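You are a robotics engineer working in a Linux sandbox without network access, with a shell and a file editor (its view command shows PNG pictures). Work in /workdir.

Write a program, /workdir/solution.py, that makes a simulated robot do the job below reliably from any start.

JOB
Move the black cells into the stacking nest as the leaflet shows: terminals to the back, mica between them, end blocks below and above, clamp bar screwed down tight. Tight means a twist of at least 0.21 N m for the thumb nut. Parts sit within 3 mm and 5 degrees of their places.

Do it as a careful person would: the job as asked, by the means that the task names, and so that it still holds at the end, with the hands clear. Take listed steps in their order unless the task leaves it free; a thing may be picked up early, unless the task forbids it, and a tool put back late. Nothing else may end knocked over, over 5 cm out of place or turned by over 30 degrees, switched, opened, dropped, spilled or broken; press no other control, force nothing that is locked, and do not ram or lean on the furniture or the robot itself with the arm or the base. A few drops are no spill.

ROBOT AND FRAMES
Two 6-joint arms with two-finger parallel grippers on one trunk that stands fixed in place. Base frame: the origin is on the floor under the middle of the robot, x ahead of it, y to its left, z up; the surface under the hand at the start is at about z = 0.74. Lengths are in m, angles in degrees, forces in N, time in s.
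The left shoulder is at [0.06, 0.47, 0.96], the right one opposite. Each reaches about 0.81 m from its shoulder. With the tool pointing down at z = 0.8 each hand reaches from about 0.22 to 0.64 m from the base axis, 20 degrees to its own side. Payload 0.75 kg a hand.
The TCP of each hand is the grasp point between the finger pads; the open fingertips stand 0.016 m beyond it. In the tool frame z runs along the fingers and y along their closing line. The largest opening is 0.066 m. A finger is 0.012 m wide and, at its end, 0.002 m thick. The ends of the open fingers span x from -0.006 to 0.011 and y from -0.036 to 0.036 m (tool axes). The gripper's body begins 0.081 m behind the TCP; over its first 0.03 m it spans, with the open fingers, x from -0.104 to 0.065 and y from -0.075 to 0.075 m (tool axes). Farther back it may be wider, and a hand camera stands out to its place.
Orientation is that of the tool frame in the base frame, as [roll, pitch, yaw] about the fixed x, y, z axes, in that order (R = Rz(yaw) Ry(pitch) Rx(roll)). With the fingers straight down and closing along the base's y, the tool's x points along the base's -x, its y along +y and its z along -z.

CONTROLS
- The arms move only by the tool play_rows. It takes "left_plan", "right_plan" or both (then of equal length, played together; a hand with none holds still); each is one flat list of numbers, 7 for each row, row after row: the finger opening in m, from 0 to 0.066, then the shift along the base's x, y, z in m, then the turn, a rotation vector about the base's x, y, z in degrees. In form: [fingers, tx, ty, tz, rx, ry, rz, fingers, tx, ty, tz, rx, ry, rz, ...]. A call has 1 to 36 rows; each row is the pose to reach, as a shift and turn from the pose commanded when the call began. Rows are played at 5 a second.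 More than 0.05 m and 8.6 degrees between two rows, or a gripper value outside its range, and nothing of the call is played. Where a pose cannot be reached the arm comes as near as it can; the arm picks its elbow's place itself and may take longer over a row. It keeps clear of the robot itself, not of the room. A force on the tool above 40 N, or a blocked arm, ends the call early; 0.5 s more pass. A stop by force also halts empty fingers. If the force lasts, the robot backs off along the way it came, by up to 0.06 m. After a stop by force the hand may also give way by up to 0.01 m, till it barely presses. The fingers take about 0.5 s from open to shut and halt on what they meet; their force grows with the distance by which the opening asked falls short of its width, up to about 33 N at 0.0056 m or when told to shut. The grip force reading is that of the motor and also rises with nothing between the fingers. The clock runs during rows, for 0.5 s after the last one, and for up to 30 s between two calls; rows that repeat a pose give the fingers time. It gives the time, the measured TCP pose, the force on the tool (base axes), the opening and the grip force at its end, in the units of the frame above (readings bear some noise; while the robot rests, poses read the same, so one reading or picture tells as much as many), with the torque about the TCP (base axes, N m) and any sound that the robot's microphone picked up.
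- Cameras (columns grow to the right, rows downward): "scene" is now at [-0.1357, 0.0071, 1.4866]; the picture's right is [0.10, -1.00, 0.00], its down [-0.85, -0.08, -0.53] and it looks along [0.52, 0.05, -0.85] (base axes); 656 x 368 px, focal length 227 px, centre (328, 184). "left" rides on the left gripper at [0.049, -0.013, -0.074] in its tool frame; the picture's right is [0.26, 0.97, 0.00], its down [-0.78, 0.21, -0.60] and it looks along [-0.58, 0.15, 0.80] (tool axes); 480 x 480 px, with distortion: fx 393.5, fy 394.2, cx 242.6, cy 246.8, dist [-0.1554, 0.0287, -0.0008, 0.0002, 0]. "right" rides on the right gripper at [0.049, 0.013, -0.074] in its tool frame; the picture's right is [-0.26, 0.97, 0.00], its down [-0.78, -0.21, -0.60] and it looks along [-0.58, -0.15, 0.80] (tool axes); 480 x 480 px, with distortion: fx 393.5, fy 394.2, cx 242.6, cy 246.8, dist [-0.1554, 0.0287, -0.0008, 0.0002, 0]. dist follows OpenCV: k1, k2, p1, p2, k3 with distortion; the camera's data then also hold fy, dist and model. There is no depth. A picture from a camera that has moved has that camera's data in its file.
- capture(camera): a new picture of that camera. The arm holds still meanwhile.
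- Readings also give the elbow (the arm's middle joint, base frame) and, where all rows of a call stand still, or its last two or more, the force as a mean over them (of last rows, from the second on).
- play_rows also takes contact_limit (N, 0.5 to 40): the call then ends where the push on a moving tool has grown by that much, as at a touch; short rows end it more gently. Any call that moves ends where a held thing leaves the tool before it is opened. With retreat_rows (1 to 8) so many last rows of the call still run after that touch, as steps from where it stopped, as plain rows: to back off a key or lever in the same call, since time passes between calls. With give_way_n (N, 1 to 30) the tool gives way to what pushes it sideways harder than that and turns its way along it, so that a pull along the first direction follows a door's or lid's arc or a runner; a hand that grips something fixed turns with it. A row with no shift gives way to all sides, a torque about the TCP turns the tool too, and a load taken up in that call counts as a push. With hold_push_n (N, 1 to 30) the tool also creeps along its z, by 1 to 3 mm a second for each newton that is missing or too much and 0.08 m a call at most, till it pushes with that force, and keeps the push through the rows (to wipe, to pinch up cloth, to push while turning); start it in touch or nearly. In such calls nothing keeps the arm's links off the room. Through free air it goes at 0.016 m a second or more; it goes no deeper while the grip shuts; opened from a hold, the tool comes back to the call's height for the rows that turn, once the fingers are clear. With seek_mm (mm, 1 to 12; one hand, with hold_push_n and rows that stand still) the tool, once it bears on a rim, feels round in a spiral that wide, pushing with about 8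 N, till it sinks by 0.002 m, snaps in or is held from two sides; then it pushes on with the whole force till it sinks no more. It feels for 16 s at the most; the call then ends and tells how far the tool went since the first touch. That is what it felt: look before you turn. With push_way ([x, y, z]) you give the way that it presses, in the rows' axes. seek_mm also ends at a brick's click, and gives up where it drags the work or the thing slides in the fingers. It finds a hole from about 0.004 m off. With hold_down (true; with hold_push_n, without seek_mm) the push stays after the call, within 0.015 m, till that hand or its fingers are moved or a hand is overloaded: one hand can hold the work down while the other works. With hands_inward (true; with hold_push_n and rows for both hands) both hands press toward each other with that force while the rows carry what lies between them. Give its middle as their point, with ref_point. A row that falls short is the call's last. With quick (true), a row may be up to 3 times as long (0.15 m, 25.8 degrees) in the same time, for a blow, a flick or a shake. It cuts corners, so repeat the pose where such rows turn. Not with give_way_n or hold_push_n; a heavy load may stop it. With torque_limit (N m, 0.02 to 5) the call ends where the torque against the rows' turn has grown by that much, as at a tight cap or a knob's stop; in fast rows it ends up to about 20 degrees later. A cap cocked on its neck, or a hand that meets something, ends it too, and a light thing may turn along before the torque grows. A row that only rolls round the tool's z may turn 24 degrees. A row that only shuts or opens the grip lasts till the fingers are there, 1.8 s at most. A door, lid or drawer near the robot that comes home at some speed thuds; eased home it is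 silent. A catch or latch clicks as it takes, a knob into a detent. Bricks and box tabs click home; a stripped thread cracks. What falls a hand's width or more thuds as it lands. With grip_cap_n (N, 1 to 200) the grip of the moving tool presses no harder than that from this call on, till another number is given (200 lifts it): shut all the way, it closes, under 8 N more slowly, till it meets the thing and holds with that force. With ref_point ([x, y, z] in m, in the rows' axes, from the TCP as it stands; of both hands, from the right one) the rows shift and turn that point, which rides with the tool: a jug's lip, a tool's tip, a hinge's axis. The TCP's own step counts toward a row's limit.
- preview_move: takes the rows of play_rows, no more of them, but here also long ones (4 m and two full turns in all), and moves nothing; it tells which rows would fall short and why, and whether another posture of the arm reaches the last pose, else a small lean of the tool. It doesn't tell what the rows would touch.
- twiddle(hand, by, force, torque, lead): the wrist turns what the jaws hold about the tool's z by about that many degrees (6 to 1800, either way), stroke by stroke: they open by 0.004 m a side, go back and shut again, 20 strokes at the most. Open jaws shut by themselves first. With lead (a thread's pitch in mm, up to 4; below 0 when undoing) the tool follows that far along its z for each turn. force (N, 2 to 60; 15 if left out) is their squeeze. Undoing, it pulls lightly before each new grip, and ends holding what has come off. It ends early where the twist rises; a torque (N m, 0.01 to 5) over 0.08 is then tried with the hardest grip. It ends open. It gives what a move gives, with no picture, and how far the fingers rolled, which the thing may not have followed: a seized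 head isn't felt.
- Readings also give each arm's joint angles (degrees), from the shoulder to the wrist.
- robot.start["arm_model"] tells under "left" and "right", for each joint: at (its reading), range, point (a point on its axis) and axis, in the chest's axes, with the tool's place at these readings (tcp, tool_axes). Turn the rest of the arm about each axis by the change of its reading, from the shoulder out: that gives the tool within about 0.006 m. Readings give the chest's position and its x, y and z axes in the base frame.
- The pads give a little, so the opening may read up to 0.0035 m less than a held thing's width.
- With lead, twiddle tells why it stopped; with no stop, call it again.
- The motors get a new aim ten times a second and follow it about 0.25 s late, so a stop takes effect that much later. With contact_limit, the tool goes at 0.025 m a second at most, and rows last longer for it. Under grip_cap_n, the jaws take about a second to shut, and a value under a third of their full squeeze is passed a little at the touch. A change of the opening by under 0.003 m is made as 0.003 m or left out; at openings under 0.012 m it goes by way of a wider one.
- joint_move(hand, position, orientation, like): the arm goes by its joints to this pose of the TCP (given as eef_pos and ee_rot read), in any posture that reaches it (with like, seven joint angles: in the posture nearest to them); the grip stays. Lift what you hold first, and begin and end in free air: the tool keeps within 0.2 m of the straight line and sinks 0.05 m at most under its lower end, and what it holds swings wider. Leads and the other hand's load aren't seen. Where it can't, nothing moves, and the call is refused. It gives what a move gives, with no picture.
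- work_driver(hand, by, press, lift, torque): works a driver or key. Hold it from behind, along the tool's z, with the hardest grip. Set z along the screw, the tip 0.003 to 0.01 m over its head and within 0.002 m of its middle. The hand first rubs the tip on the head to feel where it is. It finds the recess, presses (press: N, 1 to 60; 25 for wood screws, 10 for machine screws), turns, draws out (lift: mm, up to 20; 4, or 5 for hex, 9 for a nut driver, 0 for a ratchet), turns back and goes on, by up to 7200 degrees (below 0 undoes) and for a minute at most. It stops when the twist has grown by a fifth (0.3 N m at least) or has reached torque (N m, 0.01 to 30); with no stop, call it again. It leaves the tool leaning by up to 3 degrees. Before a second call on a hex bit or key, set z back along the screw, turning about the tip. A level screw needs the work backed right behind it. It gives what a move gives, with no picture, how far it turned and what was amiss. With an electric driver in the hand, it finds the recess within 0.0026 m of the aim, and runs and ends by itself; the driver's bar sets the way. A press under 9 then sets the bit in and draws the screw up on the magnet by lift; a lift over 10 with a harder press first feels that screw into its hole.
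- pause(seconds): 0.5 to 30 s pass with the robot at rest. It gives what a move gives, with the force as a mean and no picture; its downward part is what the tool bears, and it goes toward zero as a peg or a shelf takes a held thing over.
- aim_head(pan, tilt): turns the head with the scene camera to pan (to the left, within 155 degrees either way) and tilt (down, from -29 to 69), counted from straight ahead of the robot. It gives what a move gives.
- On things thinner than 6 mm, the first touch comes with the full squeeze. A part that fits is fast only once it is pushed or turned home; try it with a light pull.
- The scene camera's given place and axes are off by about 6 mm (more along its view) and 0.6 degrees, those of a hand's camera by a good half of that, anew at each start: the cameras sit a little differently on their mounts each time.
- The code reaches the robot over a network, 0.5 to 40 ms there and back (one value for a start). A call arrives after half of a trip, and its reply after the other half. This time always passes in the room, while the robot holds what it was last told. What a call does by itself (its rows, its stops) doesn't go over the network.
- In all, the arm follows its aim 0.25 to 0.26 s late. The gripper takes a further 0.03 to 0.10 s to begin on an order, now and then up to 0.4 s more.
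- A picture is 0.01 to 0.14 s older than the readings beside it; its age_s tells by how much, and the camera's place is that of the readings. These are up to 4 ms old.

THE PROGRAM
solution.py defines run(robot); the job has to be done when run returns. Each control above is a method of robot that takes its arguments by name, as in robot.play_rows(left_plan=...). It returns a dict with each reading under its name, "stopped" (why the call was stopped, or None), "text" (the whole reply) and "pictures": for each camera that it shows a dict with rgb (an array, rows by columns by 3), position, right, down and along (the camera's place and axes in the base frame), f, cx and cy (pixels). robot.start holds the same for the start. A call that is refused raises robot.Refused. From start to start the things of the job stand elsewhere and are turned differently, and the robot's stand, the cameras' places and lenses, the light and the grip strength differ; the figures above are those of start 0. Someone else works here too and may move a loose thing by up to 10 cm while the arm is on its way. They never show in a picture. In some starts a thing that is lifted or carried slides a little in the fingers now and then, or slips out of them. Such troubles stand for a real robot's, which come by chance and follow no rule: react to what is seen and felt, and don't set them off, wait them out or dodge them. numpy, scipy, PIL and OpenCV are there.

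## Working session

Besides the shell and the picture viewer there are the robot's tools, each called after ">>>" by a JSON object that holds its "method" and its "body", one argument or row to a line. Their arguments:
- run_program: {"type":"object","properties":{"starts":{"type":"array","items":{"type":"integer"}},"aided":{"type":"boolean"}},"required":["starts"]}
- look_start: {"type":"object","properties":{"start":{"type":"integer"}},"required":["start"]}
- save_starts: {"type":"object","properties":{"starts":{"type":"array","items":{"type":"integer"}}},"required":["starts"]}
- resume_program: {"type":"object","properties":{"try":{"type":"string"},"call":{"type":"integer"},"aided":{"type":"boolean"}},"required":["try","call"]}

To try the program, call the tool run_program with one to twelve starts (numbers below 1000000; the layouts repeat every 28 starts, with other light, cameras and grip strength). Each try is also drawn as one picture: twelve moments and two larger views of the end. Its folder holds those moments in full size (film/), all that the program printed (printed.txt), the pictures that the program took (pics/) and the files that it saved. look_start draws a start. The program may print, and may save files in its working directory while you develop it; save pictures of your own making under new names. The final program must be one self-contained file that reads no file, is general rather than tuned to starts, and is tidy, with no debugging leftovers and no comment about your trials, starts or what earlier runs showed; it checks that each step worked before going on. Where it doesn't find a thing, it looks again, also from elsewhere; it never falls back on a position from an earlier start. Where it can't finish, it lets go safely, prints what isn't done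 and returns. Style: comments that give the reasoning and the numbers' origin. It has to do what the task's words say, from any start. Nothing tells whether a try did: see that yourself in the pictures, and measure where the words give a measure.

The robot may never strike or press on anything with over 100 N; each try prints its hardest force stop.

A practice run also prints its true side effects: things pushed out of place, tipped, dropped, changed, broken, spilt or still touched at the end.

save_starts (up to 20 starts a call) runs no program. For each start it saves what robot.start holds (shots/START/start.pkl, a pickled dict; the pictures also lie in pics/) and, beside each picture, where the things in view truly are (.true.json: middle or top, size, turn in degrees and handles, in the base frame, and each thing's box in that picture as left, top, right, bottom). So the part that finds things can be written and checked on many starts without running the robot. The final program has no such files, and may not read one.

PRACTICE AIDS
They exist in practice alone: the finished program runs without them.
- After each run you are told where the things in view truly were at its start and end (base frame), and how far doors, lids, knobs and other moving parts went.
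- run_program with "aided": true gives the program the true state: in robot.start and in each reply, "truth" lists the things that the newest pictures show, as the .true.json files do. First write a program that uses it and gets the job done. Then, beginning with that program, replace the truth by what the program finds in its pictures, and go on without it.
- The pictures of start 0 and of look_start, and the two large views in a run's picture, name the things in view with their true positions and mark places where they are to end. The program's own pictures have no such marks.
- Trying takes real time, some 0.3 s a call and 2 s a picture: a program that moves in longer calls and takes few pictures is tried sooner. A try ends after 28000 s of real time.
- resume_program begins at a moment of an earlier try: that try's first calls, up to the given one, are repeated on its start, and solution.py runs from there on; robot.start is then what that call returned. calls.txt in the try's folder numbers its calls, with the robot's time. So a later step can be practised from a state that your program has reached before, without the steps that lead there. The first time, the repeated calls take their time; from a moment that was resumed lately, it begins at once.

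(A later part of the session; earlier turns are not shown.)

```bash
cd /workdir; sed -n 720,870p runs/048_start206/log.txt | cut -c1-200; sed -n 1240,1275p runs/048_start206/log.txt | cut -c1-200
```

```text
    take cell left lean-0.0 tilt0.0 yaw0.0 x0.0 al0.0 d-4.0 off [ 2.2  2.8 14.8  0.2  0.1  0. ]
  look200 c656 left fix 119/224 d=[-0.9 -1.5 -3.4 -0.  -0.  -0. ] | 271/308 d=[ 0.1  0.5  0.3  0.1  0.1 -0.1]
    take cell left lean-0.0 tilt0.0 yaw0.0 x0.0 al0.0 d-4.0 off [ 1.8  1.9 16.5  0.1  0.1  0.2]
    at grip [ 0.3 -0.6 -0.4 -0.2 -0.3 -0.2] touch False F[0.2, 0.2, 1.9] T[0.04, 0.05, 0.0] 
    opening 0.0 20.7
Trouble: the fingers didn't get the cell
      head cell [0.0, 1.2, 39.2, 0.6, 0.2, -0.4] 8 8
      head cell [1.0, 0.4, 91.7, -0.6, -2.4, 0.1] 5 16
      head cell [1.2, 0.0, 56.9, -0.2, -0.1, 0.1] 3 7
      head cell [0.7, 0.3, 72.8, 1.1, -0.8, 0.3] 9 9
      head cell [0.4, 0.2, 107.0, 0.2, -2.2, -0.0] 0 0
      head mica [0.9, 0.5, 49.8, 0.2, -0.5, -179.2] 0 0
      head mica [0.2, -0.6, 66.3, -0.0, 0.2, 0.0] 0 0
      head mica [1.4, 0.6, 83.5, 0.2, 2.1, 0.1] 0 0
      head mica [-0.4, -0.2, 99.9, -0.0, -0.1, -0.1] 0 0
      head block [-0.4, 0.3, 26.8, 0.0, -0.1, -179.7] 0 0
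      head block [131.1, -208.0, 11.2, 1.7, -9.5, 176.3] 41 43
      head bar [-121.3, -2.2, 5.3, 0.1, 0.5, 173.7] 86 87
      head nut [-175.6, 146.6, 9.1, 0.1, -0.5, -0.1] 25 28
      head nut [-184.3, -89.4, 9.5, 0.1, -0.0, 2.1] 20 29
      head cell [-105.3, 372.2, 18.1, -0.1, 4.0, -0.3] 65 114
      head mica [-0.2, -0.5, 118.0, 0.6, -0.3, 0.1] 26 27
  look201 c662 scene fix 747/937 d=[ 4.7 -1.3 -4.1  0.2  0.3 -0.1]
  look202 c664 left fix 389/466 d=[  3.9   2.8 -16.7   1.3   0.6  -1.8] | 141/143 d=[-1.6 10.3 -0.5  1.7  1.   0.3]
  look203 c666 left fix 603/654 d=[ 1.2  5.5 -0.4  0.5  0.6 -1.7] | 19/26 d=[ 1.  -0.8  0.  -0.2  0.2  0.1]
  look204 c669 right fix 521/648 d=[-0.5  0.3 -0.4 -0.1  0.3 -0.1] | 26/26 d=[-0.6 -0.3  0.2 -0.2  0.1 -0.1]
  look205 c671 right fix 194/283 d=[-0.8 -0.5  0.8 -0.2  0.1  0.1] | 75/90 d=[-1.7  0.2 -2.5 -0.2  1.3  0.7]
    missing []
CHECKPOINT 11 call 671 t=1343.9,1351.4 cpu=320
  look206 c674 left fix 138/245 d=[-0.8 -0.8 -0.2  0.3 -1.2  2.3] | 304/357 d=[ 3.1 -0.8  0.  -0.7 -0.7  0.2]
    take cell left lean-9.0 tilt0.0 yaw0.0 x-0.0 al-6.0 d-4.0 off [ 3.3  6.2 33.8  1.7  2.1  4. ]
  look207 c678 left fix 117/186 d=[-3.8 -0.9 -4.   0.   0.2 -0.3] | 290/350 d=[ 1.  -0.9  0.5  0.2 -0.2 -0.2]
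    take cell left lean-9.0 tilt0.0 yaw0.0 x-0.0 al-6.0 d-4.0 off [ 3.8  0.1 16.1  0.2  0.5  0.1]
  look208 c682 left fix 98/186 d=[-2.1 -1.9 -8.3 -0.  -0.1 -0.2] | 286/326 d=[ 0.2 -0.1  0.5  0.1 -0.1 -0.1]
    take cell left lean-9.0 tilt0.0 yaw-0.0 x-0.0 al-6.0 d-4.0 off [ 2.3  0.2 11.8  0.4  0.2  0.3]
  look209 c684 left fix 121/246 d=[-3.3 -2.3 -1.7 -0.1 -0.1 -0.1] | 288/323 d=[-0.   0.5  0.5 -0.4 -0.2  0.1]
    take cell left lean-9.0 tilt0.0 yaw-0.0 x-0.0 al-6.0 d-4.0 off [ 3.2  3.5 19.2  0.2  0.2  0.2]
  look210 c688 left fix 127/264 d=[ 4.1  0.5 -1.5 -0.1 -0.2  0. ] | 299/340 d=[ 0.2  0.1  0.2 -0.4 -0.  -0.1]
    take cell left lean-9.0 tilt0.0 yaw-0.0 x-0.0 al-6.0 d-4.0 off [ 5.1  0.7 19.6  0.2  0.3  0.2]
  look211 c691 left fix 123/257 d=[-4.2 -0.8  1.1  0.   0.2  0.1] | 282/323 d=[-0.1 -0.1 -0.1 -0.  -0.1  0.2]
    take cell left lean-9.0 tilt0.0 yaw-0.0 x0.0 al-6.0 d-4.0 off [ 3.6  1.3 21.4  0.2  0.3  0.2]
  look212 c694 left fix 105/233 d=[ 3.4  1.1 -1.9  0.  -0.  -0.1] | 301/330 d=[ 0.3  0.1  0.3 -0.   0.1 -0.1]
    take cell left lean-9.0 tilt0.0 yaw-0.0 x0.0 al-6.0 d-4.0 off [ 3.3  1.4 17.4  0.5  0.2  0.2]
    at grip [-0.2  0.1  0.1  0.2  0.3  0.3] touch False F[0.1, 0.8, 1.7] T[0.1, 0.09, -0.05] 
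    opening 0.0 23.1
Trouble: the fingers didn't get the cell
      head cell [0.0, 1.2, 39.2, 0.6, 0.2, -0.4] 3 8
      head cell [1.0, 0.4, 91.8, -0.5, -2.4, 0.0] 1 18
      head cell [1.2, 0.0, 56.9, -0.1, -0.1, 0.1] 6 8
      head cell [0.7, 0.3, 72.8, 1.1, -0.8, 0.3] 10 10
      head cell [0.4, 0.2, 107.0, 0.2, -2.2, -0.0] 0 0
      head mica [0.9, 0.5, 49.8, 0.2, -0.5, -179.2] 0 0
      head mica [0.2, -0.6, 66.3, -0.0, 0.2, 0.0] 0 0
      head mica [1.4, 0.6, 83.5, 0.2, 2.1, 0.1] 0 0
      head mica [-0.4, -0.2, 99.9, -0.0, -0.1, -0.1] 0 0
      head block [-0.4, 0.3, 26.8, 0.0, -0.1, -179.7] 0 0
      head block [129.4, -207.8, 13.5, 0.3, -1.3, 177.0] 29 44
      head bar [-120.7, -2.1, 5.5, -0.0, 2.4, 173.6] 59 87
      head nut [-174.9, 145.5, 10.7, -0.5, 1.1, 0.1] 26 27
      head nut [-184.9, -89.8, 9.2, -0.2, 0.2, 2.1] 29 29
      head cell [-100.6, 384.7, 32.7, 1.3, 0.6, -0.8] 1 114
      head mica [0.3, -0.8, 117.3, 0.1, 1.2, -0.1] 26 26
      candidate cell [-109.  384.] 0 0.69
        fit 103 106 [-108.2, 380.4, 23.2, 0.0, 0.7, 0.0] gain 114 True
  look213 c700 scene fix 727/935 d=[ 6.  -2.8 -5.8  0.1  0.2  0. ]
  look214 c702 left fix 319/488 d=[  2.7  -6.2 -16.9  -0.6   1.   -1.2] | 131/133 d=[ 0.   2.7  1.1 -1.3  0.7 -0. ]
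  look215 c705 right fix 464/541 d=[-1.4  0.7  1.   0.   0.2 -0.1] | 25/26 d=[ 0.2  0.8  0.3 -0.3  0.2  0. ]
  look216 c707 right fix 537/662 d=[ 0.4 -0.2 -1.   0.   0.2 -0. ] | 24/26 d=[ 0.3 -0.   0.2 -0.1  0.2 -0.1]
  look217 c709 right fix 216/290 d=[-0.6 -0.3  0.4 -0.3  0.1  0.1] | 86/88 d=[ 1.4  0.  -2.2 -1.6  9.4 -0.6]
    missing []
CHECKPOINT 11 call 709 t=1402.1,1415.3 cpu=334
  look218 c712 left fix 146/255 d=[-0.  -2.2 -3.2 -1.   0.2  2.1] | 302/347 d=[ 5.  -1.8  0.6 -0.1  0.6 -0.2]
    take cell left lean-6.0 tilt0.0 yaw0.0 x-0.0 al0.0 d-4.0 off [ 3.4  5.8 38.1  1.2  0.3  2.5]
  look219 c715 left fix 106/215 d=[-3.1 -3.4 -8.4 -0.  -0.   0.5] | 264/309 d=[ 0.3 -0.1  0.2  0.1  0.9 -0. ]
    take cell left lean-6.0 tilt0.0 yaw0.0 x0.0 al-0.0 d-4.0 off [ 3.5  2.4 12.1  0.4  0.8  0.2]
  look220 c719 left fix 126/247 d=[-2.1 -2.2 -5.4 -0.3  0.1 -0. ] | 254/292 d=[-0.3 -0.4 -0.5 -0.2  0.2  0.1]
    take cell left lean-6.0 tilt0.0 yaw-0.0 x-0.0 al-0.0 d-4.0 off [ 2.9  0.6 15.7  0.1  0.1  0. ]
  look221 c721 left fix 141/275 d=[-3.7 -1.6 -0.7 -0.1 -0.   0. ] | 248/279 d=[-0.1 -0.1 -0.2 -0.1  0.1  0. ]
    take cell left lean-6.0 tilt0.0 yaw-0.0 x-0.0 al-0.0 d-4.0 off [ 2.8  1.6 18.3  0.   0.2  0.1]
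  look222 c725 left fix 140/277 d=[ 3.2  0.7 -2.8 -0.1 -0.   0. ] | 263/301 d=[ 0.   0.  -0.   0.   0.1 -0.1]
    take cell left lean-6.0 tilt0.0 yaw-0.0 x0.0 al-0.0 d-4.0 off [ 3.9  0.4 17.9  0.1  0.1  0. ]
  look223 c728 left fix 140/302 d=[-3.9 -1.8  0.2 -0.1  0.   0.1] | 243/272 d=[-0.1  0.  -0.3 -0.1  0.   0.1]
    take cell left lean-6.0 tilt0.0 yaw0.0 x-0.0 al-0.0 d-4.0 off [ 3.2  2.4 22.6  0.2  0.2  0.2]
  look224 c730 left fix 148/280 d=[ 4.6  2.3  1.  -0.   0.   0.1] | 266/301 d=[ 0.  -0.1  0.1  0.   0.1 -0.1]
    take cell left lean-6.0 tilt0.0 yaw0.0 x-0.0 al0.0 d-4.0 off [ 4.1  2.7 21.9  0.2  0.3  0. ]
    at grip [-0.4  1.7 -1.   0.   0.1 -0.2] touch False F[0.4, -0.6, 0.8] T[0.06, 0.07, -0.01] 
    opening 0.0 20.9
Trouble: the fingers didn't get the cell
      head cell [0.0, 1.2, 39.2, 0.6, 0.2, -0.4] 1 8
      head cell [1.0, 0.4, 91.8, -0.5, -2.4, 0.0] 3 18
      head cell [1.2, 0.0, 56.9, -0.1, -0.1, 0.1] 5 8
      head cell [0.7, 0.3, 72.8, 1.1, -0.8, 0.3] 10 10
      head cell [0.4, 0.2, 107.0, 0.2, -2.2, -0.0] 0 0
      head mica [0.9, 0.5, 49.8, 0.2, -0.5, -179.2] 0 0
      head mica [0.2, -0.6, 66.3, -0.0, 0.2, 0.0] 0 0
      head mica [1.4, 0.6, 83.5, 0.2, 2.1, 0.1] 0 0
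      head mica [-0.7, -0.2, 99.7, -0.1, -0.1, -0.0] 0 0
      head block [-0.4, 0.3, 26.8, 0.0, -0.1, -179.7] 0 0
      head block [130.8, -207.8, 16.0, 0.0, 0.0, 176.2] 40 46
      head bar [-120.6, -2.0, 5.7, -0.1, 1.0, 173.5] 59 87
      head nut [-174.7, 146.2, 9.3, -0.3, 0.2, 0.2] 27 28
      head nut [-184.6, -89.8, 9.2, -0.0, 0.2, 2.0] 28 29
      head mica [0.7, -0.8, 117.4, 0.1, 1.8, -0.2] 24 24
      head cell [-103.4, 380.6, 22.9, -0.4, 2.0, -0.2] 102 107
  look225 c736 scene fix 706/933 d=[ 8.1 -1.4 -5.   0.1  0.3 -0.1]
  look226 c738 left fix 346/429 d=[  4.2  -1.2 -17.4   0.9   0.5  -1.5] | 140/141 d=[-3.3  2.   0.6 -0.6  0.6  0.2]
  look227 c740 left fix 509/565 d=[-6.2 -4.5 -9.3  0.5  0.7 -1.7] | 19/26 d=[-0.1 -0.   0.  -0.2  0.3  0.1]
  look228 c743 right fix 545/668 d=[-0.3  0.6 -0.4  0.1  0.3 -0.1] | 25/26 d=[-0.1  0.1  0.1  0.   0.2 -0. ]
  look229 c745 right fix 204/285 d=[-0.4 -0.4  0.2 -0.3  0.1  0.1] | 85/89 d=[-0.3  0.  -4.6 -1.2  9.9  0.3]
    missing []
CHECKPOINT 11 call 745 t=1469.7,1477.2 cpu=349
  look230 c748 left fix 66/96 d=[ 9.6 -3.1 -2.9 -0.5 -1.7  0.2] | 94/283 d=[-1.7 -4.3  1.7 -0.7  1.1 -0.7]
Trouble: a cell isn't where it was
      head cell [0.0, 1.2, 39.2, 0.6, 0.2, -0.4] 9 13
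      head cell [1.0, 0.4, 91.9, -0.5, -2.4, 0.0] 4 19
      head cell [0.6, 0.0, 56.5, -0.0, -0.1, -0.1] 4 5
      head cell [0.7, 0.3, 72.8, 1.1, -0.8, 0.3] 10 10
      head cell [0.4, 0.2, 107.0, 0.2, -2.2, -0.0] 0 0
      head mica [0.9, 0.5, 49.8, 0.2, -0.5, -179.2] 0 0
      head mica [0.2, -0.6, 66.3, -0.0, 0.2, 0.0] 0 0
      head mica [1.4, 0.6, 83.5, 0.2, 2.1, 0.1] 0 0
      head mica [-0.7, -0.2, 99.7, -0.1, -0.1, -0.0] 0 0
      head block [-0.4, 0.3, 26.8, 0.0, -0.1, -179.7] 0 0
      head block [130.5, -207.7, 11.4, 1.8, -9.8, 176.4] 41 43
      head bar [-120.8, -2.2, 5.8, -0.1, 2.8, 173.5] 86 88
      head nut [-174.7, 146.2, 9.0, -0.2, 0.3, 0.2] 25 28
      head nut [-184.7, -89.7, 9.1, 0.1, 0.2, 2.0] 24 29
      head mica [1.1, -0.6, 117.1, 0.0, 2.5, -0.0] 23 23
      head cell [-106.7, 382.6, 23.6, -0.6, 0.6, 0.0] 109 115
  look231 c752 scene fix 724/934 d=[ 6.6 -1.4 -2.4  0.2  0.4 -0.2]
  look232 c754 left fix 134/416 d=[-1.7  2.2 -8.5  0.7  1.  -0.8] | 136/154 d=[-1.2  9.2 20.  -0.7  0.3 -0.9]
  look233 c756 left fix 397/526 d=[ -6.5  -4.1 -14.7   0.8   1.1  -1.7] | 23/28 d=[-0.9  5.  -0.1 -0.2 -0.  -0. ]
  look234 c759 right fix 197/277 d=[ 0.  -0.   0.1 -0.  -0.  -0. ] | 90/92 d=[ 0.1 -0.1 -0.   0.3  0.2  0.1]
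    missing []
CHECKPOINT 11 call 759 t=1514.3,1517.9 cpu=359
  look235 c762 left fix 48/68 d=[ 8.2  1.5  2.1  0.1 -1.7  0.3] | 198/248 d=[  1.7 -20.   -2.7  13.5  -8.3  -1.9]
    take cell left lean-21.0 tilt0.0 yaw180.0 x0.0 al0.0 d-4.0 off [12.7 28.8 47.2  2.1  5.4  3.8]
  look236 c764 left fix 48/111 d=[ 6.6 -1.8  2.5 -0.7 -0.8  0.8] | 301/326 d=[  0.2 -13.8   5.3  -5.9  -5.4  -0.3]
    take cell left lean-21.0 tilt0.0 yaw180.0 x0.0 al-0.0 d-4.0 off [ 8.9  9.  21.1  5.   4.1  1. ]
  look237 c768 left fix 56/140 d=[ 4.3 -1.   4.  -0.4 -0.9  0.5] | 277/301 d=[-0.9 -1.3  1.2 -0.7 -0.3  0.7]
    take cell left lean-21.0 tilt0.0 yaw180.0 x-0.0 al0.0 d-4.0 off [ 3.6  0.3 23.3  0.1  0.5  0.3]
  look238 c772 left fix 59/132 d=[ 0.3  0.6 -0.2 -0.1  0.1  0.5] | 331/383 d=[-0.1 -0.7 -0.  -0.1 -0.2  0.1]
    take cell left lean-21.0 tilt0.0 yaw180.0 x-0.0 al0.0 d-4.0 off [ 1.6  2.7 16.8  0.2  0.6  0.4]
  look239 c776 left fix 61/133 d=[ 0.1 -0.2  0.  -0.1  0.1  0.2] | 338/384 d=[-0.1  0.2  0.1 -0.1 -0.1  0.2]
    take cell left lean-21.0 tilt0.0 yaw180.0 x-0.0 al0.0 d-4.0 off [ 0.5  0.6 21.1  0.   0.   0. ]
    at grip [-1.1  0.2  0.2 -0.3  0.1  0. ] touch False F[-0.2, 0.3, 1.6] T[-0.01, 0.13, 0.0] 
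    opening 0.0 22.8
Trouble: the fingers didn't get the cell
      head cell [0.0, 1.2, 39.2, 0.6, 0.2, -0.4] 13 13
      head cell [1.0, 0.4, 91.9, -0.5, -2.4, 0.0] 4 19
      head cell [0.6, 0.0, 56.5, -0.0, -0.1, -0.1] 2 5
    at grip [-0.   0.2  0.1 -0.1 -0.2  0. ] touch False F[0.6, -0.6, 1.9] T[0.08, 0.14, 0.04] 
    opening 0.0 22.5
Trouble: the fingers didn't get the cell
      head cell [0.0, 1.2, 39.2, 0.6, 0.2, -0.4] 9 12
      head cell [1.0, 0.4, 92.5, -0.2, -2.2, -0.2] 1 16
      head cell [1.0, 0.0, 56.9, -0.1, -0.1, 0.0] 8 10
      head cell [1.1, 0.3, 73.1, 1.1, -0.7, 0.2] 5 5
      head cell [0.4, 0.2, 107.0, 0.2, -2.2, -0.0] 1 21
      head mica [0.9, 0.5, 49.8, 0.2, -0.5, -179.2] 0 0
      head mica [0.2, -0.6, 66.3, -0.0, 0.2, 0.0] 0 0
      head mica [1.4, 0.6, 83.5, 0.2, 2.1, 0.1] 0 0
      head mica [-0.1, -0.2, 100.2, 0.1, -0.0, -0.3] 0 0
      head block [-0.4, 0.3, 26.8, 0.0, -0.1, -179.7] 0 0
      head block [130.6, -207.8, 11.5, 2.1, -10.5, 176.4] 41 43
      head bar [-120.7, -2.0, 5.8, -0.1, 1.0, 173.5] 86 87
      head nut [-174.5, 146.5, 9.1, -0.1, 0.0, 1.0] 27 28
      head nut [-184.6, -89.7, 9.1, -0.0, 0.1, 1.4] 26 29
      head mica [1.3, -0.5, 117.1, 0.1, 2.5, 0.0] 23 29
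      head cell [-107.7, 361.5, 26.0, 9.0, -8.5, -2.5] 36 105
      candidate cell [-106.  384.] 0 0.72
        fit 111 114 [-107.5, 380.9, 23.1, -0.1, 0.6, -0.2] gain 121 True
  look335 c1081 scene fix 735/935 d=[ 6.2 -1.1 -4.1  0.2  0.3 -0.2]
  look336 c1083 left fix 367/483 d=[ -0.7  -6.7 -16.4  -0.6   1.3  -0.7] | 120/122 d=[ 0.3  2.8  3.6 -0.8  1.8 -0.2]
  look337 c1085 left fix 519/577 d=[-4.4 -3.9 -7.1  0.3  0.3 -1.3] | 20/26 d=[-0.3 -0.5  0.  -0.1  0.2  0. ]
  look338 c1088 right fix 560/681 d=[ 0.2  0.9 -0.5  0.2  0.3 -0.1] | 24/26 d=[-0.1 -0.2  0.2 -0.2  0.2 -0. ]
  look339 c1090 right fix 205/282 d=[-0.4 -0.5  0.2 -0.3  0.   0.1] | 85/91 d=[ 0.   0.  -0.2  0.1 -1.  -0.1]
    missing []
CHECKPOINT 11 call 1090 t=2194.6,2202.0 cpu=520
  look340 c1093 left fix 116/378 d=[ 1.5 -7.  -5.2 -1.4 -0.2  3.4] | 268/314 d=[ 5.1  2.3  3.3  0.   1.6 -0.4]
    take cell left lean3.0 tilt0.0 yaw0.0 x-0.0 al-0.0 d-4.0 off [ 0.6  8.  32.4  1.1  0.3  4.2]
  look341 c1097 left fix 116/307 d=[ 0.6  0.9  2.  -0.1 -0.   1. ] | 249/285 d=[0.4 0.1 0.4 0.  1.3 0.5]
    take cell left lean3.0 tilt0.0 yaw0.0 x0.0 al0.0 d-4.0 off [ 0.9  0.7 23.8  0.2  1.5  0.1]
    at grip [ 0.2  1.7  0.4 -0.   0.2  0.3] touch False F[-3.6, 1.5, 1.6] T[0.05, 0.07, 0.0] 
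    opening 0.0 23.1
Trouble: the fingers didn't get the cell
Not done: the nuts aren't both tight. A cell isn't in place. A block isn't in place. A bar isn't in place. A nut isn't in place.
```

```bash
cd /workdir; cat src/f_bench.py
```

```text
# ---------------------------------------------------------------------------
# The bench with what is known to lie on it.
# ---------------------------------------------------------------------------
ROUGHLY = spread([6, 6, 1.5], [2, 2, 5])                # how well a part's pose is known from afar
AMPLE = 36 * MM                                         # room on the way: a stretched arm sags by 20 mm as it sets off


class Part:
    def __init__(self, kind, T, sd):
        self.kind, self.size = kind, SIZE[kind]
        self.T, self.sd = T, sd         # in the base frame; while it is held, in the tool's
        self.placed = self.tight = False
        self.tried = []                 # the arms and grips that it has been taken by
        self.taken_at = None            # the tool's pose when it gripped the part
        self.seen, self.share = 0, 0.0  # how it showed in the last picture, see Thing

    @property
    def boxes(self):
        if self.kind == "nut":          # four strips make an octagon
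            return Boxes([turn("z", yaw) for yaw in (0, 45, 90, 135)], [self.size * (0.5, 0.2, 0.5)] * 4)
        return Boxes(np.eye(4), self.size / 2)


class Bench:
    def __init__(self, robot):
        self.robot = robot
        self.arms = [Arm(robot, "left"), Arm(robot, "right")]
        self.T, self.parts, self.backdrop = None, [], Boxes()
        self.searches = 0

    def lying(self):
        return [part for part in self.parts if all(part is not arm.held for arm in self.arms)]

    def loose(self, kind=None):
        return [part for part in self.parts if not part.placed and kind in (None, part.kind)]

    def obstacles(self, *without, fixed=True):
        return sum((part.boxes.at(part.T) for part in self.lying() if part not in without),
                   (FIXTURE_BOXES + self.backdrop).at(self.T) + DECK if fixed and self.T is not None else Boxes())

    def in_the_nest(self, part):
        return (abs(apply(inv(self.T), part.T[:3, 3])[:2]) < (55 * MM, 115 * MM)).all()

    def guided(self, part, T):
        """Whether the part is a slab that at about this pose is between the guides."""
        x, y, z = apply(inv(self.T), T[:3, 3])
        return (part.kind in STACK and abs(x) < 15 * MM and abs(y) < 20 * MM and z < GUIDE_TOP
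                and abs(wrap(heading(T) - heading(self.T), 180)) < 12)

    def resting(self, part, T):
        """The pose in which the part would lie at T's place and heading: its middle as low as what is under it allows."""
        T, support = upright(T), self.obstacles(part, fixed=False) + FIXTURE_BOXES.at(self.T)
        if self.guided(part, T):        # the guides hold it in the middle
            T = self.T @ turn("z", 180 * round((heading(T) - heading(self.T)) / 180))
        grid = np.array([(x, y, 0) for x in np.linspace(-0.5, 0.5, 14) for y in np.linspace(-0.47, 0.47, 25)]) * part.size
        if part.kind == "nut":          # it stands on its boss
            T[2, 3] = np.median(support.top(apply(T, grid / 2))) + part.size[2] / 2
            return T
        under = support.top(apply(T, grid))
        # The underside is the plane over all these points that is lowest in the middle.
        z, a, b = linprog([1, 0, 0], -np.c_[np.ones(len(grid)), grid[:, :2]], -under, bounds=(None, None)).x
        T[2, 3] = z + part.size[2] / 2 * np.sqrt(1 + a * a + b * b)
        return T @ turn("y", -np.degrees(np.arctan(a))) @ turn("x", np.degrees(np.arctan(b)))

    def room(self, arm, q, obstacles, opening, far=0.03):
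        """The least distance of the arm from the obstacles, for rows of angles."""
        tool, link, forearm = arm.links(q)
        fingers, body = finger_boxes(opening), body_boxes(arm.side)
        return np.min([gaps(tool, fingers, obstacles, far) + 3 * MM,        # their boxes are ample
                       gaps(tool, body, obstacles, far), gaps(link, LINK_BOXES, obstacles, far),
                       gaps(forearm, FOREARM_BOXES, obstacles, far),
                       gaps(forward(arm.shoulder, q)[0], fingers + body, DECK, far)], 0)    # the robot goes by its readings

    def ways_to_lie(self, part, T):
        """The poses in which the part may rest about there: near an edge it may have tipped or not."""
        ways = []
        for x, y in ((0, 0), (7, 0), (-7, 0), (0, 7), (0, -7)):
            way = self.resting(part, shift(x * MM, y * MM) @ T)
            way[:2, 3] = T[:2, 3]
            if all(abs(between(way, other) / spread(3, 3)).max() > 1 for other in ways):
                ways.append(way)
        if self.guided(part, T):        # a corner may be caught on a guide's end liner, which takes a tilt of 33 degrees
            ways += [self.resting(part, T) @ shift(side * 4 * MM, 0, 14 * MM) @ turn("y", side * 33) for side in (-1, 1)]
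        return ways + [way @ turn("z", 180) for way in ways if part.kind == "cell"]

    def match(self, view, n, guesses, reach, spares=(), slides=False):
        """Fit the view's thing n from each guess of a pose and spread, and keep the best; spares serve where none fits well.

        slides: it is long, so that its sides also fit where it has shifted along them."""
        best, most = view.things[n], -np.inf

        def attempt(T, sd, reach, handicap):
            nonlocal best, most
            view.things[n] = thing = Thing(best.solids, T, sd, best.rides)
            view.search(reach, (-6, -3, 0, 3, 6), thing)
            view.fit(thing)
            merit = view.merit(thing)
            say('     guess', thing.matched, thing.seen, merit, u(between(guesses[0][0], thing.T))) if VERBOSE else 0  # DEV
            if merit > most + (3 + 0.05 * best.seen) * handicap:    # earlier guesses are likelier
                best, most = thing, merit
            view.things[n] = best

        for T, sd in guesses:
            attempt(T, sd, reach, 1)
        for T, sd in spares:
            if best.share <= 0.72:
                attempt(T, sd, reach, 2.5)
        ends = view.ends_fit(n, best.T) if slides else np.inf
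        if ends < 4:
            shifted = [best.T @ shift(y=y * MM) for y in sorted(range(-100, 101, 2), key=abs)]
            fits = [view.ends_fit(n, T) for T in shifted]
            SLID.append((ends, max(fits), sorted(range(-100, 101, 2), key=abs)[np.argmax(fits)]))  # DEV
            if max(fits) >= 4:          # the more of its ends is amiss, the more readily it is taken to have shifted
                attempt(shifted[np.argmax(fits)], spread(2, 1), 3, max(1 + ends / 5, 0))

    def guesses(self, arm, part, unsure):
        """Likely poses of a part with their spreads, and less likely ones."""
        loosely = spread(5, 6)
        if part is not arm.held:
            likely = [(T, ROUGHLY) for T in self.ways_to_lie(part, part.T)] if unsure else [(part.T, part.sd)]
            return likely, [] if part.placed else [(part.T, spread(8, 10))]
        # The pads turn a part square and push it to the middle. It slips most easily by turning about the closing line.
        across = part.T[:3, 0] * np.sign(part.T[1, 0])
        square = about(TIP, pose(R=Rotation.align_vectors([(0, 1, 0)], [across])[0].as_matrix())) @ part.T
        square[1, 3] = 0
        likely = ([(square, spread(3, 4)), (part.T, spread(3, 4))] if unsure
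                  else [(part.T, spread(0.3, 0.25)), (part.T, spread(2, [1, 3, 1]))])
        slipped = [about(TIP, turn("y", angle)) @ square for angle in (0, 8, -8, 18, -18, 30, -30, 45, -45, 65, -65)]
        slipped[3:3] = [square @ shift(y=y * MM) for y in (12, -12)]
        return likely, [(T, loosely) for T in slipped]

    def look(self, arm, focus=None, unsure=False):
        """Take a picture with the arm's camera and correct the poses of the tool and of the parts in view.

        The part in focus is searched for more widely; unsure: it may also lie in another way than was thought."""
        calibrate = not arm.calibrated and not arm.held
        debug_before(self, arm, focus, unsure, calibrate)  # DEV
        picture = Picture(self.robot.capture(camera=arm.name)["pictures"][arm.name])
        arm.note_picture(picture)
        doubt, slopes = arm.expect()
        parts = self.lying() + [arm.held] * (arm.held is not None)
        view = View(picture, [Thing(SOLIDS[part.kind], part.T, part.sd, part is arm.held) for part in parts]
                    + [Thing(finger_solids(arm.opening), np.eye(4), rides=True), Thing(BENCH + FIXTURE, self.T)],
                    arm.tool, arm.mount, doubt)
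        if np.degrees(np.sqrt(doubt.diagonal()[3:].max())) > 1.5:
            view.search(70, (-8, -4, 0, 4, 8), width=5)
        view.search(21, (-2, 0, 2))
        if calibrate:                   # the search only shifts the picture, so several depths are tried
            self.match(view, len(parts), [(pose(arm.mount[:3, 2] * depth * MM), spread(3, 0.2)) for depth in (0, -4, 4, -8, 8)], 33)
        if focus:
            likely, spares = self.guesses(arm, focus, unsure)
            self.match(view, parts.index(focus), likely, 45 if unsure else 24, spares,
                       slides=focus.kind != "nut" and not focus.placed)
        view.fit()
        if calibrate:                   # the fingers are where the tool is: what differs is the camera's place
            fingers = view.things[len(parts)]
            view.mount, view.tool, fingers.T = inv(fingers.T) @ arm.mount, view.tool @ fingers.T, np.eye(4)
            arm.mount, arm.calibrated = view.mount, fingers.share > 0.88    # less means that a finger's edge is missed
        arm.learn(view, slopes)
        for part, thing in zip(parts, view.things):
            part.seen, part.share = thing.seen, thing.share
            near = np.linalg.norm(view.relative(thing)[:3, 3]) < 0.42      # from farther off a fit is no better than ROUGHLY
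            if thing.share > (0.45 if part is focus else 0.6) and (near or part is focus):
                part.T, part.sd = thing.T, np.maximum(thing.sd_left, spread(1, 0.7))
                # A block's sides mirror the bench, which can make it seem tilted and sunk into it.
                if part is not arm.held and part.T[2, 3] - abs(part.T[2, :3]) @ part.size / 2 < BENCH_Z - 2.5 * MM:
                    part.T = self.resting(part, part.T)
        debug_view(self, arm, view, focus and view.things[parts.index(focus)])  # DEV
        return view

    def travel(self, arm, goal, opening=None):
        """Go to a true pose: straight up as far as needed, across by the joints, straight down."""
        obstacles, start = self.obstacles(), arm.tool
        wide = max(arm.opening, opening or 0)

        def room(q):
            held = gaps(arm.links(q)[0], arm.held.boxes.at(arm.held.T), obstacles, AMPLE) if arm.held else 1.0
            return np.minimum(self.room(arm, q, obstacles, wide, AMPLE), held)

        ends = room(np.vstack([arm.q, arm.angles(goal)]))
        for height in min(start[2, 3], goal[2, 3]) + np.arange(0, 0.36, 0.02):
            a, b = (raised(T, max(0, height - T[2, 3])) for T in (start, goal))
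            up = arm.line(a, start)
            down = np.vstack([arm.line(b, goal)[::-1], arm.angles(goal)])
            count = int(abs(down[0] - up[-1]).max() / 1.5) + 2
            across = np.linspace(up[-1], down[0], count)
            # Near its ends the way may be as tight as the ends are; farther off it needs ample room.
            tcp = arm.links(across)[0][:, :3, 3]
            need = np.minimum(AMPLE, np.minimum(ends[0] + 0.6 * np.linalg.norm(tcp - start[:3, 3], axis=1),
                                                ends[1] + 0.5 * np.linalg.norm(tcp - goal[:3, 3], axis=1)))
            if ((room(across) >= need - MM).all() and room(up).min() >= min(ends[0], 4 * MM) - 2 * MM
                    and room(down).min() >= min(ends[1], 4 * MM) - 2 * MM):
                stopped = arm.follow(np.vstack([up, across, down]), opening)
                if stopped:
                    raise Trouble(f"the {arm.name} arm was stopped on its way: {stopped}")
                return
        raise Trouble(f"no free way for the {arm.name} arm")

    def rise(self, arm, height):
        """Go up, and a little aside where that gives more room: a hand that rubs on a guide jams if it is pulled straight up."""
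        obstacles, best = self.obstacles(), (-np.inf, None)
        for x, y in itertools.product((0, -5 * MM, 5 * MM), repeat=2):
            aside = shift(x, y, min(height, 20 * MM)) @ arm.tool
            path = np.vstack([arm.line(aside), arm.line(raised(aside, max(height - 20 * MM, 0)), aside)])
            room = np.minimum(self.room(arm, path, obstacles, arm.opening), 9 * MM)
            if arm.held:
                room = np.minimum(room, gaps(arm.links(path)[0], arm.held.boxes.at(arm.held.T), obstacles) + 8 * MM)
            best = max(best, (room.mean() - 0.2 * np.hypot(x, y), path), key=lambda pair: pair[0])
        return arm.follow(best[1], pace=0.5, free=False)

    def park(self, arm):
        """Fold the arm at its own side, out of the other's way and of the head camera's view."""
        if not arm.parked:
            self.travel(arm, arm.links(np.array([5 * arm.side, -5, 105, 0, 80, 0]))[0][0])
            arm.parked = True

    def go_and_see(self, arm, point, focus=None):
        """Look at a point, clear of the fingers, from as upright a pose as the arm reaches. Returns the view, or None."""
        for lean, distance in itertools.product(range(-10, 56, 5), (0.32, 0.38)):
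            R = (turn("z", bearing(point - arm.shoulder)) @ turn("y", 180 - lean))[:3, :3]
            T = pose(point - R @ (arm.mount[:3, 3] + distance * np.array([-0.38, 0, 0.92])), R)
            q = arm.angles(T)
            if ((q > LOWEST + 20) & (q < HIGHEST - 10)).all() and self.room(arm, q, self.obstacles(), 0.066)[0] > 25 * MM:
                self.use(arm)
                self.travel(arm, T, 0.066)
                return self.look(arm, focus, focus is not None)
        return None

    def use(self, arm):
        """Make way for this arm."""
        for other in self.arms:
            if other is not arm:
                self.park(other)
```

```bash
cd /workdir; ls runs/048_start206/v19[3-9].jpg; python3 mont.py tmp/m1.png 3 1 0 runs/048_start206/v194.jpg runs/048_start206/v196.jpg runs/048_start206/v200.jpg runs/048_start206/v206.jpg runs/048_start206/v218.jpg runs/048_start206/v239.jpg; cat src/e_arm.py
```

```text
runs/048_start206/v193.jpg
runs/048_start206/v194.jpg
runs/048_start206/v195.jpg
runs/048_start206/v196.jpg
runs/048_start206/v197.jpg
runs/048_start206/v198.jpg
runs/048_start206/v199.jpg


# ---------------------------------------------------------------------------
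# An arm: where it truly is, and how to bring it somewhere in spite of friction.
# ---------------------------------------------------------------------------
class Trouble(Exception):
    """A step didn't work out."""


class Arm:
    # The true angles (degrees) and the shoulder's place (m) differ from the readings by a part
    # that lasts through a start and one that changes with posture and load: their spreads.
    LASTING = np.r_[1.0, 1.5, 2.0, 3.0, 3.0, 4.0, 12 * MM, 12 * MM, 8 * MM]
    CHANGING = np.r_[0.15, 0.3, 0.4, 0.7, 0.7, 0.7, np.full(3, 1 * MM)]
    STILL = np.array([0.04, 0.12, 0.2, 0.15, 0.2, 0.15])    # a joint this near to its goal is left alone

    def __init__(self, robot, name):
        self.robot, self.name = robot, name
        self.side = 1 if name == "left" else -1
        self.shoulder = np.array([0.06, 0.47 * self.side, 0.96])
        self.error = np.zeros(18)
        self.doubt = np.diag(np.r_[self.LASTING, self.CHANGING] ** 2)
        # Friction and weight keep each joint off its aim: in row 0 when it has turned backward,
        # in row 1 when forward. These are learnt: slowly for all postures, quickly for the present one.
        self.usual_lag = np.array([[0.15, 0.45, 0.75, 0.15, 0.15, 0.2], [-0.15, 0.1, 0.0, -0.2, -0.2, -0.1]])
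        self.local_lag = np.zeros((2, 6))
        self.note(robot.start)
        self.anchor(np.full(6, -1))
        self.q_looked = self.q
        self.asked = self.opening
        self.told_mount = inv(self.read) @ Picture(robot.start["pictures"][name]).T
        self.mount, self.calibrated, self.pictures = self.told_mount, False, 0
        self.held, self.parked = None, False

    def note(self, reply):
        self.reply = reply
        self.read = pose(reply[self.name + "_eef_pos"],
                         Rotation.from_euler("xyz", reply[self.name + "_ee_rot"], degrees=True).as_matrix())
        self.q = backward(self.shoulder, self.read)[0]
        self.opening = reply[self.name + "_opening"]
        self.borne = reply[self.name + "_contact_force"][2]     # how hard something holds the tool up

    def note_picture(self, picture):
        """Take the readings from the camera's given pose, as the arm creeps on a little after a call's reply.

        The camera's given place on the tool is a mean, because each pair of readings bears some noise."""
        self.pictures += 1
        step = between(self.told_mount, inv(self.read) @ picture.T)
        self.told_mount = nudged(self.told_mount, step / min(self.pictures, 20))
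        self.read = picture.T @ inv(self.told_mount)
        self.q = backward(self.shoulder, self.read)[0]

    def links(self, q, error=None):
        error = self.error[:9] + self.error[9:] if error is None else error
        return forward(self.shoulder + error[6:], q + error[:6])

    @property
    def tool(self):
        """The tool's true pose, as well as it is known."""
        return self.links(self.q)[0][0]

    def angles(self, T, straightest=0.0):
        """The readings at which the tool truly is at these poses."""
        error = self.error[:9] + self.error[9:]
        return backward(self.shoulder + error[6:], T, straightest + error[2]) - error[:6]

    def expect(self):
        """The covariance of the tool's true pose before a new picture, and its slopes by the errors."""
        kept = 0.985 * np.exp(-np.linalg.norm(self.q - self.q_looked) / 100)
        keep = np.r_[np.ones(9), np.full(9, kept)]
        self.error, self.q_looked = self.error * keep, self.q
        self.doubt = self.doubt * np.outer(keep, keep) + np.diag(np.r_[np.zeros(9), (1 - kept ** 2) * self.CHANGING ** 2])
        error, here = self.error[:9] + self.error[9:], self.tool
        slopes = np.array([between(here, self.links(self.q, error + 1e-3 * d)[0][0]) / 1e-3 for d in np.eye(9)]).T
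        slopes = np.c_[slopes, slopes]
        return slopes @ self.doubt @ slopes.T, slopes

    def learn(self, view, slopes):
        """Correct the errors by the tool's pose as a picture gave it (a Kalman step)."""
        gain = self.doubt @ slopes.T @ np.linalg.inv(view.doubt)
        for _ in range(2):
            self.error = self.error + gain @ between(self.tool, view.tool)
        self.doubt = self.doubt - gain @ (view.doubt - view.doubt_left) @ gain.T

    def lengths(self, path, mm, degrees):
        """How many rows of that length the steps between rows of angles take."""
        tools = forward(self.shoulder, path)[0]
        steps = np.array([between(a, b) for a, b in zip(tools, tools[1:])]) / spread(mm, degrees)
        return np.maximum(np.linalg.norm(steps.reshape(-1, 2, 3), axis=2).max(1), abs(np.diff(path, axis=0)).max(1) / degrees)

    def play(self, aims, opening, **options):
        """Play rows of aimed angles, split where they are near the robot's limits. Returns why it stopped, or None."""
        path = np.vstack([self.aim, aims])
        lengths = self.lengths(path, 45, 8) / (3 if options.get("quick") else 1)
        aims = np.vstack([np.linspace(a, b, int(length) + 2)[1:] for a, b, length in zip(path, aims, lengths)])
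        for some in np.array_split(aims, (len(aims) - 1) // 36 + 1):
            start = forward(self.shoulder, self.aim)[0][0]
            rows = [np.r_[np.clip(opening, 0, 0.066), between(start, T) / spread(1000, 1)] for T in forward(self.shoulder, some)[0]]
            self.note(self.robot.play_rows(**{self.name + "_plan": np.ravel(rows).tolist()}, **options))
            self.aim, self.asked, self.parked = some[-1], opening, False
            if self.reply["stopped"]:
                return self.reply["stopped"]
        return None

    def lag(self, q, way):
        """Each joint's lag at these angles, after turning backward (0), forward (1) or in an unknown way (-1)."""
        tool = forward(self.shoulder, q * (0, 1, 1, 1, 1, 1))[0][0]
        load = np.sin(np.radians(q[1])) + 0.62 * np.sin(np.radians(q[1] + q[2])) + 0.2 * tool[0, 2]
        lags = self.usual_lag + self.local_lag
        lags[:, 1] += np.array([1.25, 0.3]) * load      # the shoulder's friction grows with the arm's leverage
        return np.where(way < 0, lags.mean(0), lags[way, np.arange(6)])

    def follow(self, path, opening=None, pace=1.0, free=True, **options):
        """Go through these rows of angles, easing in and out. free: nothing is expected to hold the tool back."""
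        path = np.vstack([self.q, np.clip(path, LOWEST, HIGHEST)])
        done = np.r_[0, np.cumsum(self.lengths(path, 25 * pace, 7 * pace) + 1e-6)]
        count = int(np.ceil(done[-1] + min(2, done[-1])))
        speed = np.minimum(np.minimum(np.arange(count) + 1, count - np.arange(count)), 3)
        goals = np.array([np.interp(np.cumsum(speed) / speed.sum() * done[-1], done, joint) for joint in path.T]).T
        self.local_lag *= np.exp(-(abs(np.diff(path, axis=0)).sum(0) / 5) ** 2)
        aims, aim, at, way = [], self.aim, self.q, np.full(6, -1)
        for goal in goals:
            moves = (abs(goal - at) > self.STILL) | ((way >= 0) & ((goal > at) == way))
            way = np.where(moves, goal > at, way)
            aim, at = np.where(moves, goal - self.lag(goal, way), aim), np.where(moves, goal, at)
            aims.append(aim)
        aims = np.maximum(aims + aims[-1:], LOWEST - 1)
        stopped = self.play(aims, self.asked if opening is None else opening, **options)
        if not stopped and abs(self.q - goals[-1]).max() > 12:
            stopped = "it fell short"
        LOG.append(dict(arm=self.name, goal=goals[-1], aim=self.aim, q=self.q, way=way, start=path[0], free=free, stopped=stopped, t=self.reply['t'], held=self.held and self.held.kind, force=self.reply[self.name+'_contact_force']))  # DEV
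        if stopped:
            say('STOP', force(self))  # DEV
            self.anchor(way)
        elif free or self.borne < 6:
            moved = np.flatnonzero(way >= 0)
            surprise = np.clip(self.q - self.aim - self.lag(self.q, way), -1, 1)[moved]
            self.usual_lag[way[moved], moved] += 0.2 * surprise * free
            self.local_lag[way[moved], moved] += 0.5 * surprise
        return stopped

    def anchor(self, way):
        """At the start and after a stop the robot's aim isn't known; a move by joints to the very spot sets it.

        High over the bench that move also turns the wrist back, should the robot have flipped it."""
        self.aim = np.clip(self.q - self.lag(self.q, way), LOWEST, HIGHEST)
        T = forward(self.shoulder, self.aim)[0][0]
        like = list(self.reply[self.name + "_joint angles"])
        if T[2, 3] > BENCH_Z + 0.22:
            like = like[:4] + self.aim[3:].tolist()
        try:
            self.note(self.robot.joint_move(hand=self.name, position=T[:3, 3].tolist(), like=like,
                                            orientation=Rotation.from_matrix(T[:3, :3]).as_euler("xyz", degrees=True).tolist()))
        except self.robot.Refused:      # then the aim is about where the arm stopped
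            self.aim = self.q

    def line(self, goal, start=None):
        """Rows of angles along the straight way to a true pose; where that is out of reach, the tool falls short."""
        start = self.tool if start is None else start
        step = between(start, goal)
        count = int(np.abs(step / spread(8, 3)).max()) + 1
        return self.angles([nudged(start, step * (i + 1) / count) for i in range(count)], LOWEST[2] + 1)

    def move(self, goal, **options):
        return self.follow(self.line(goal), **options)

    def settle(self, goal, within, **options):
        """Move, up to three times, until the tool is within these bounds of a true pose. Returns why it stopped, or None."""
        for _ in range(3):
            stopped = (abs(between(self.tool, goal)) > within).any() and self.move(goal, **options)
            if stopped:
                return stopped
        return None

    def fingers(self, opening, rows=2):
        if self.play(np.array([self.aim] * rows), opening):
            self.anchor(np.full(6, -1))
```

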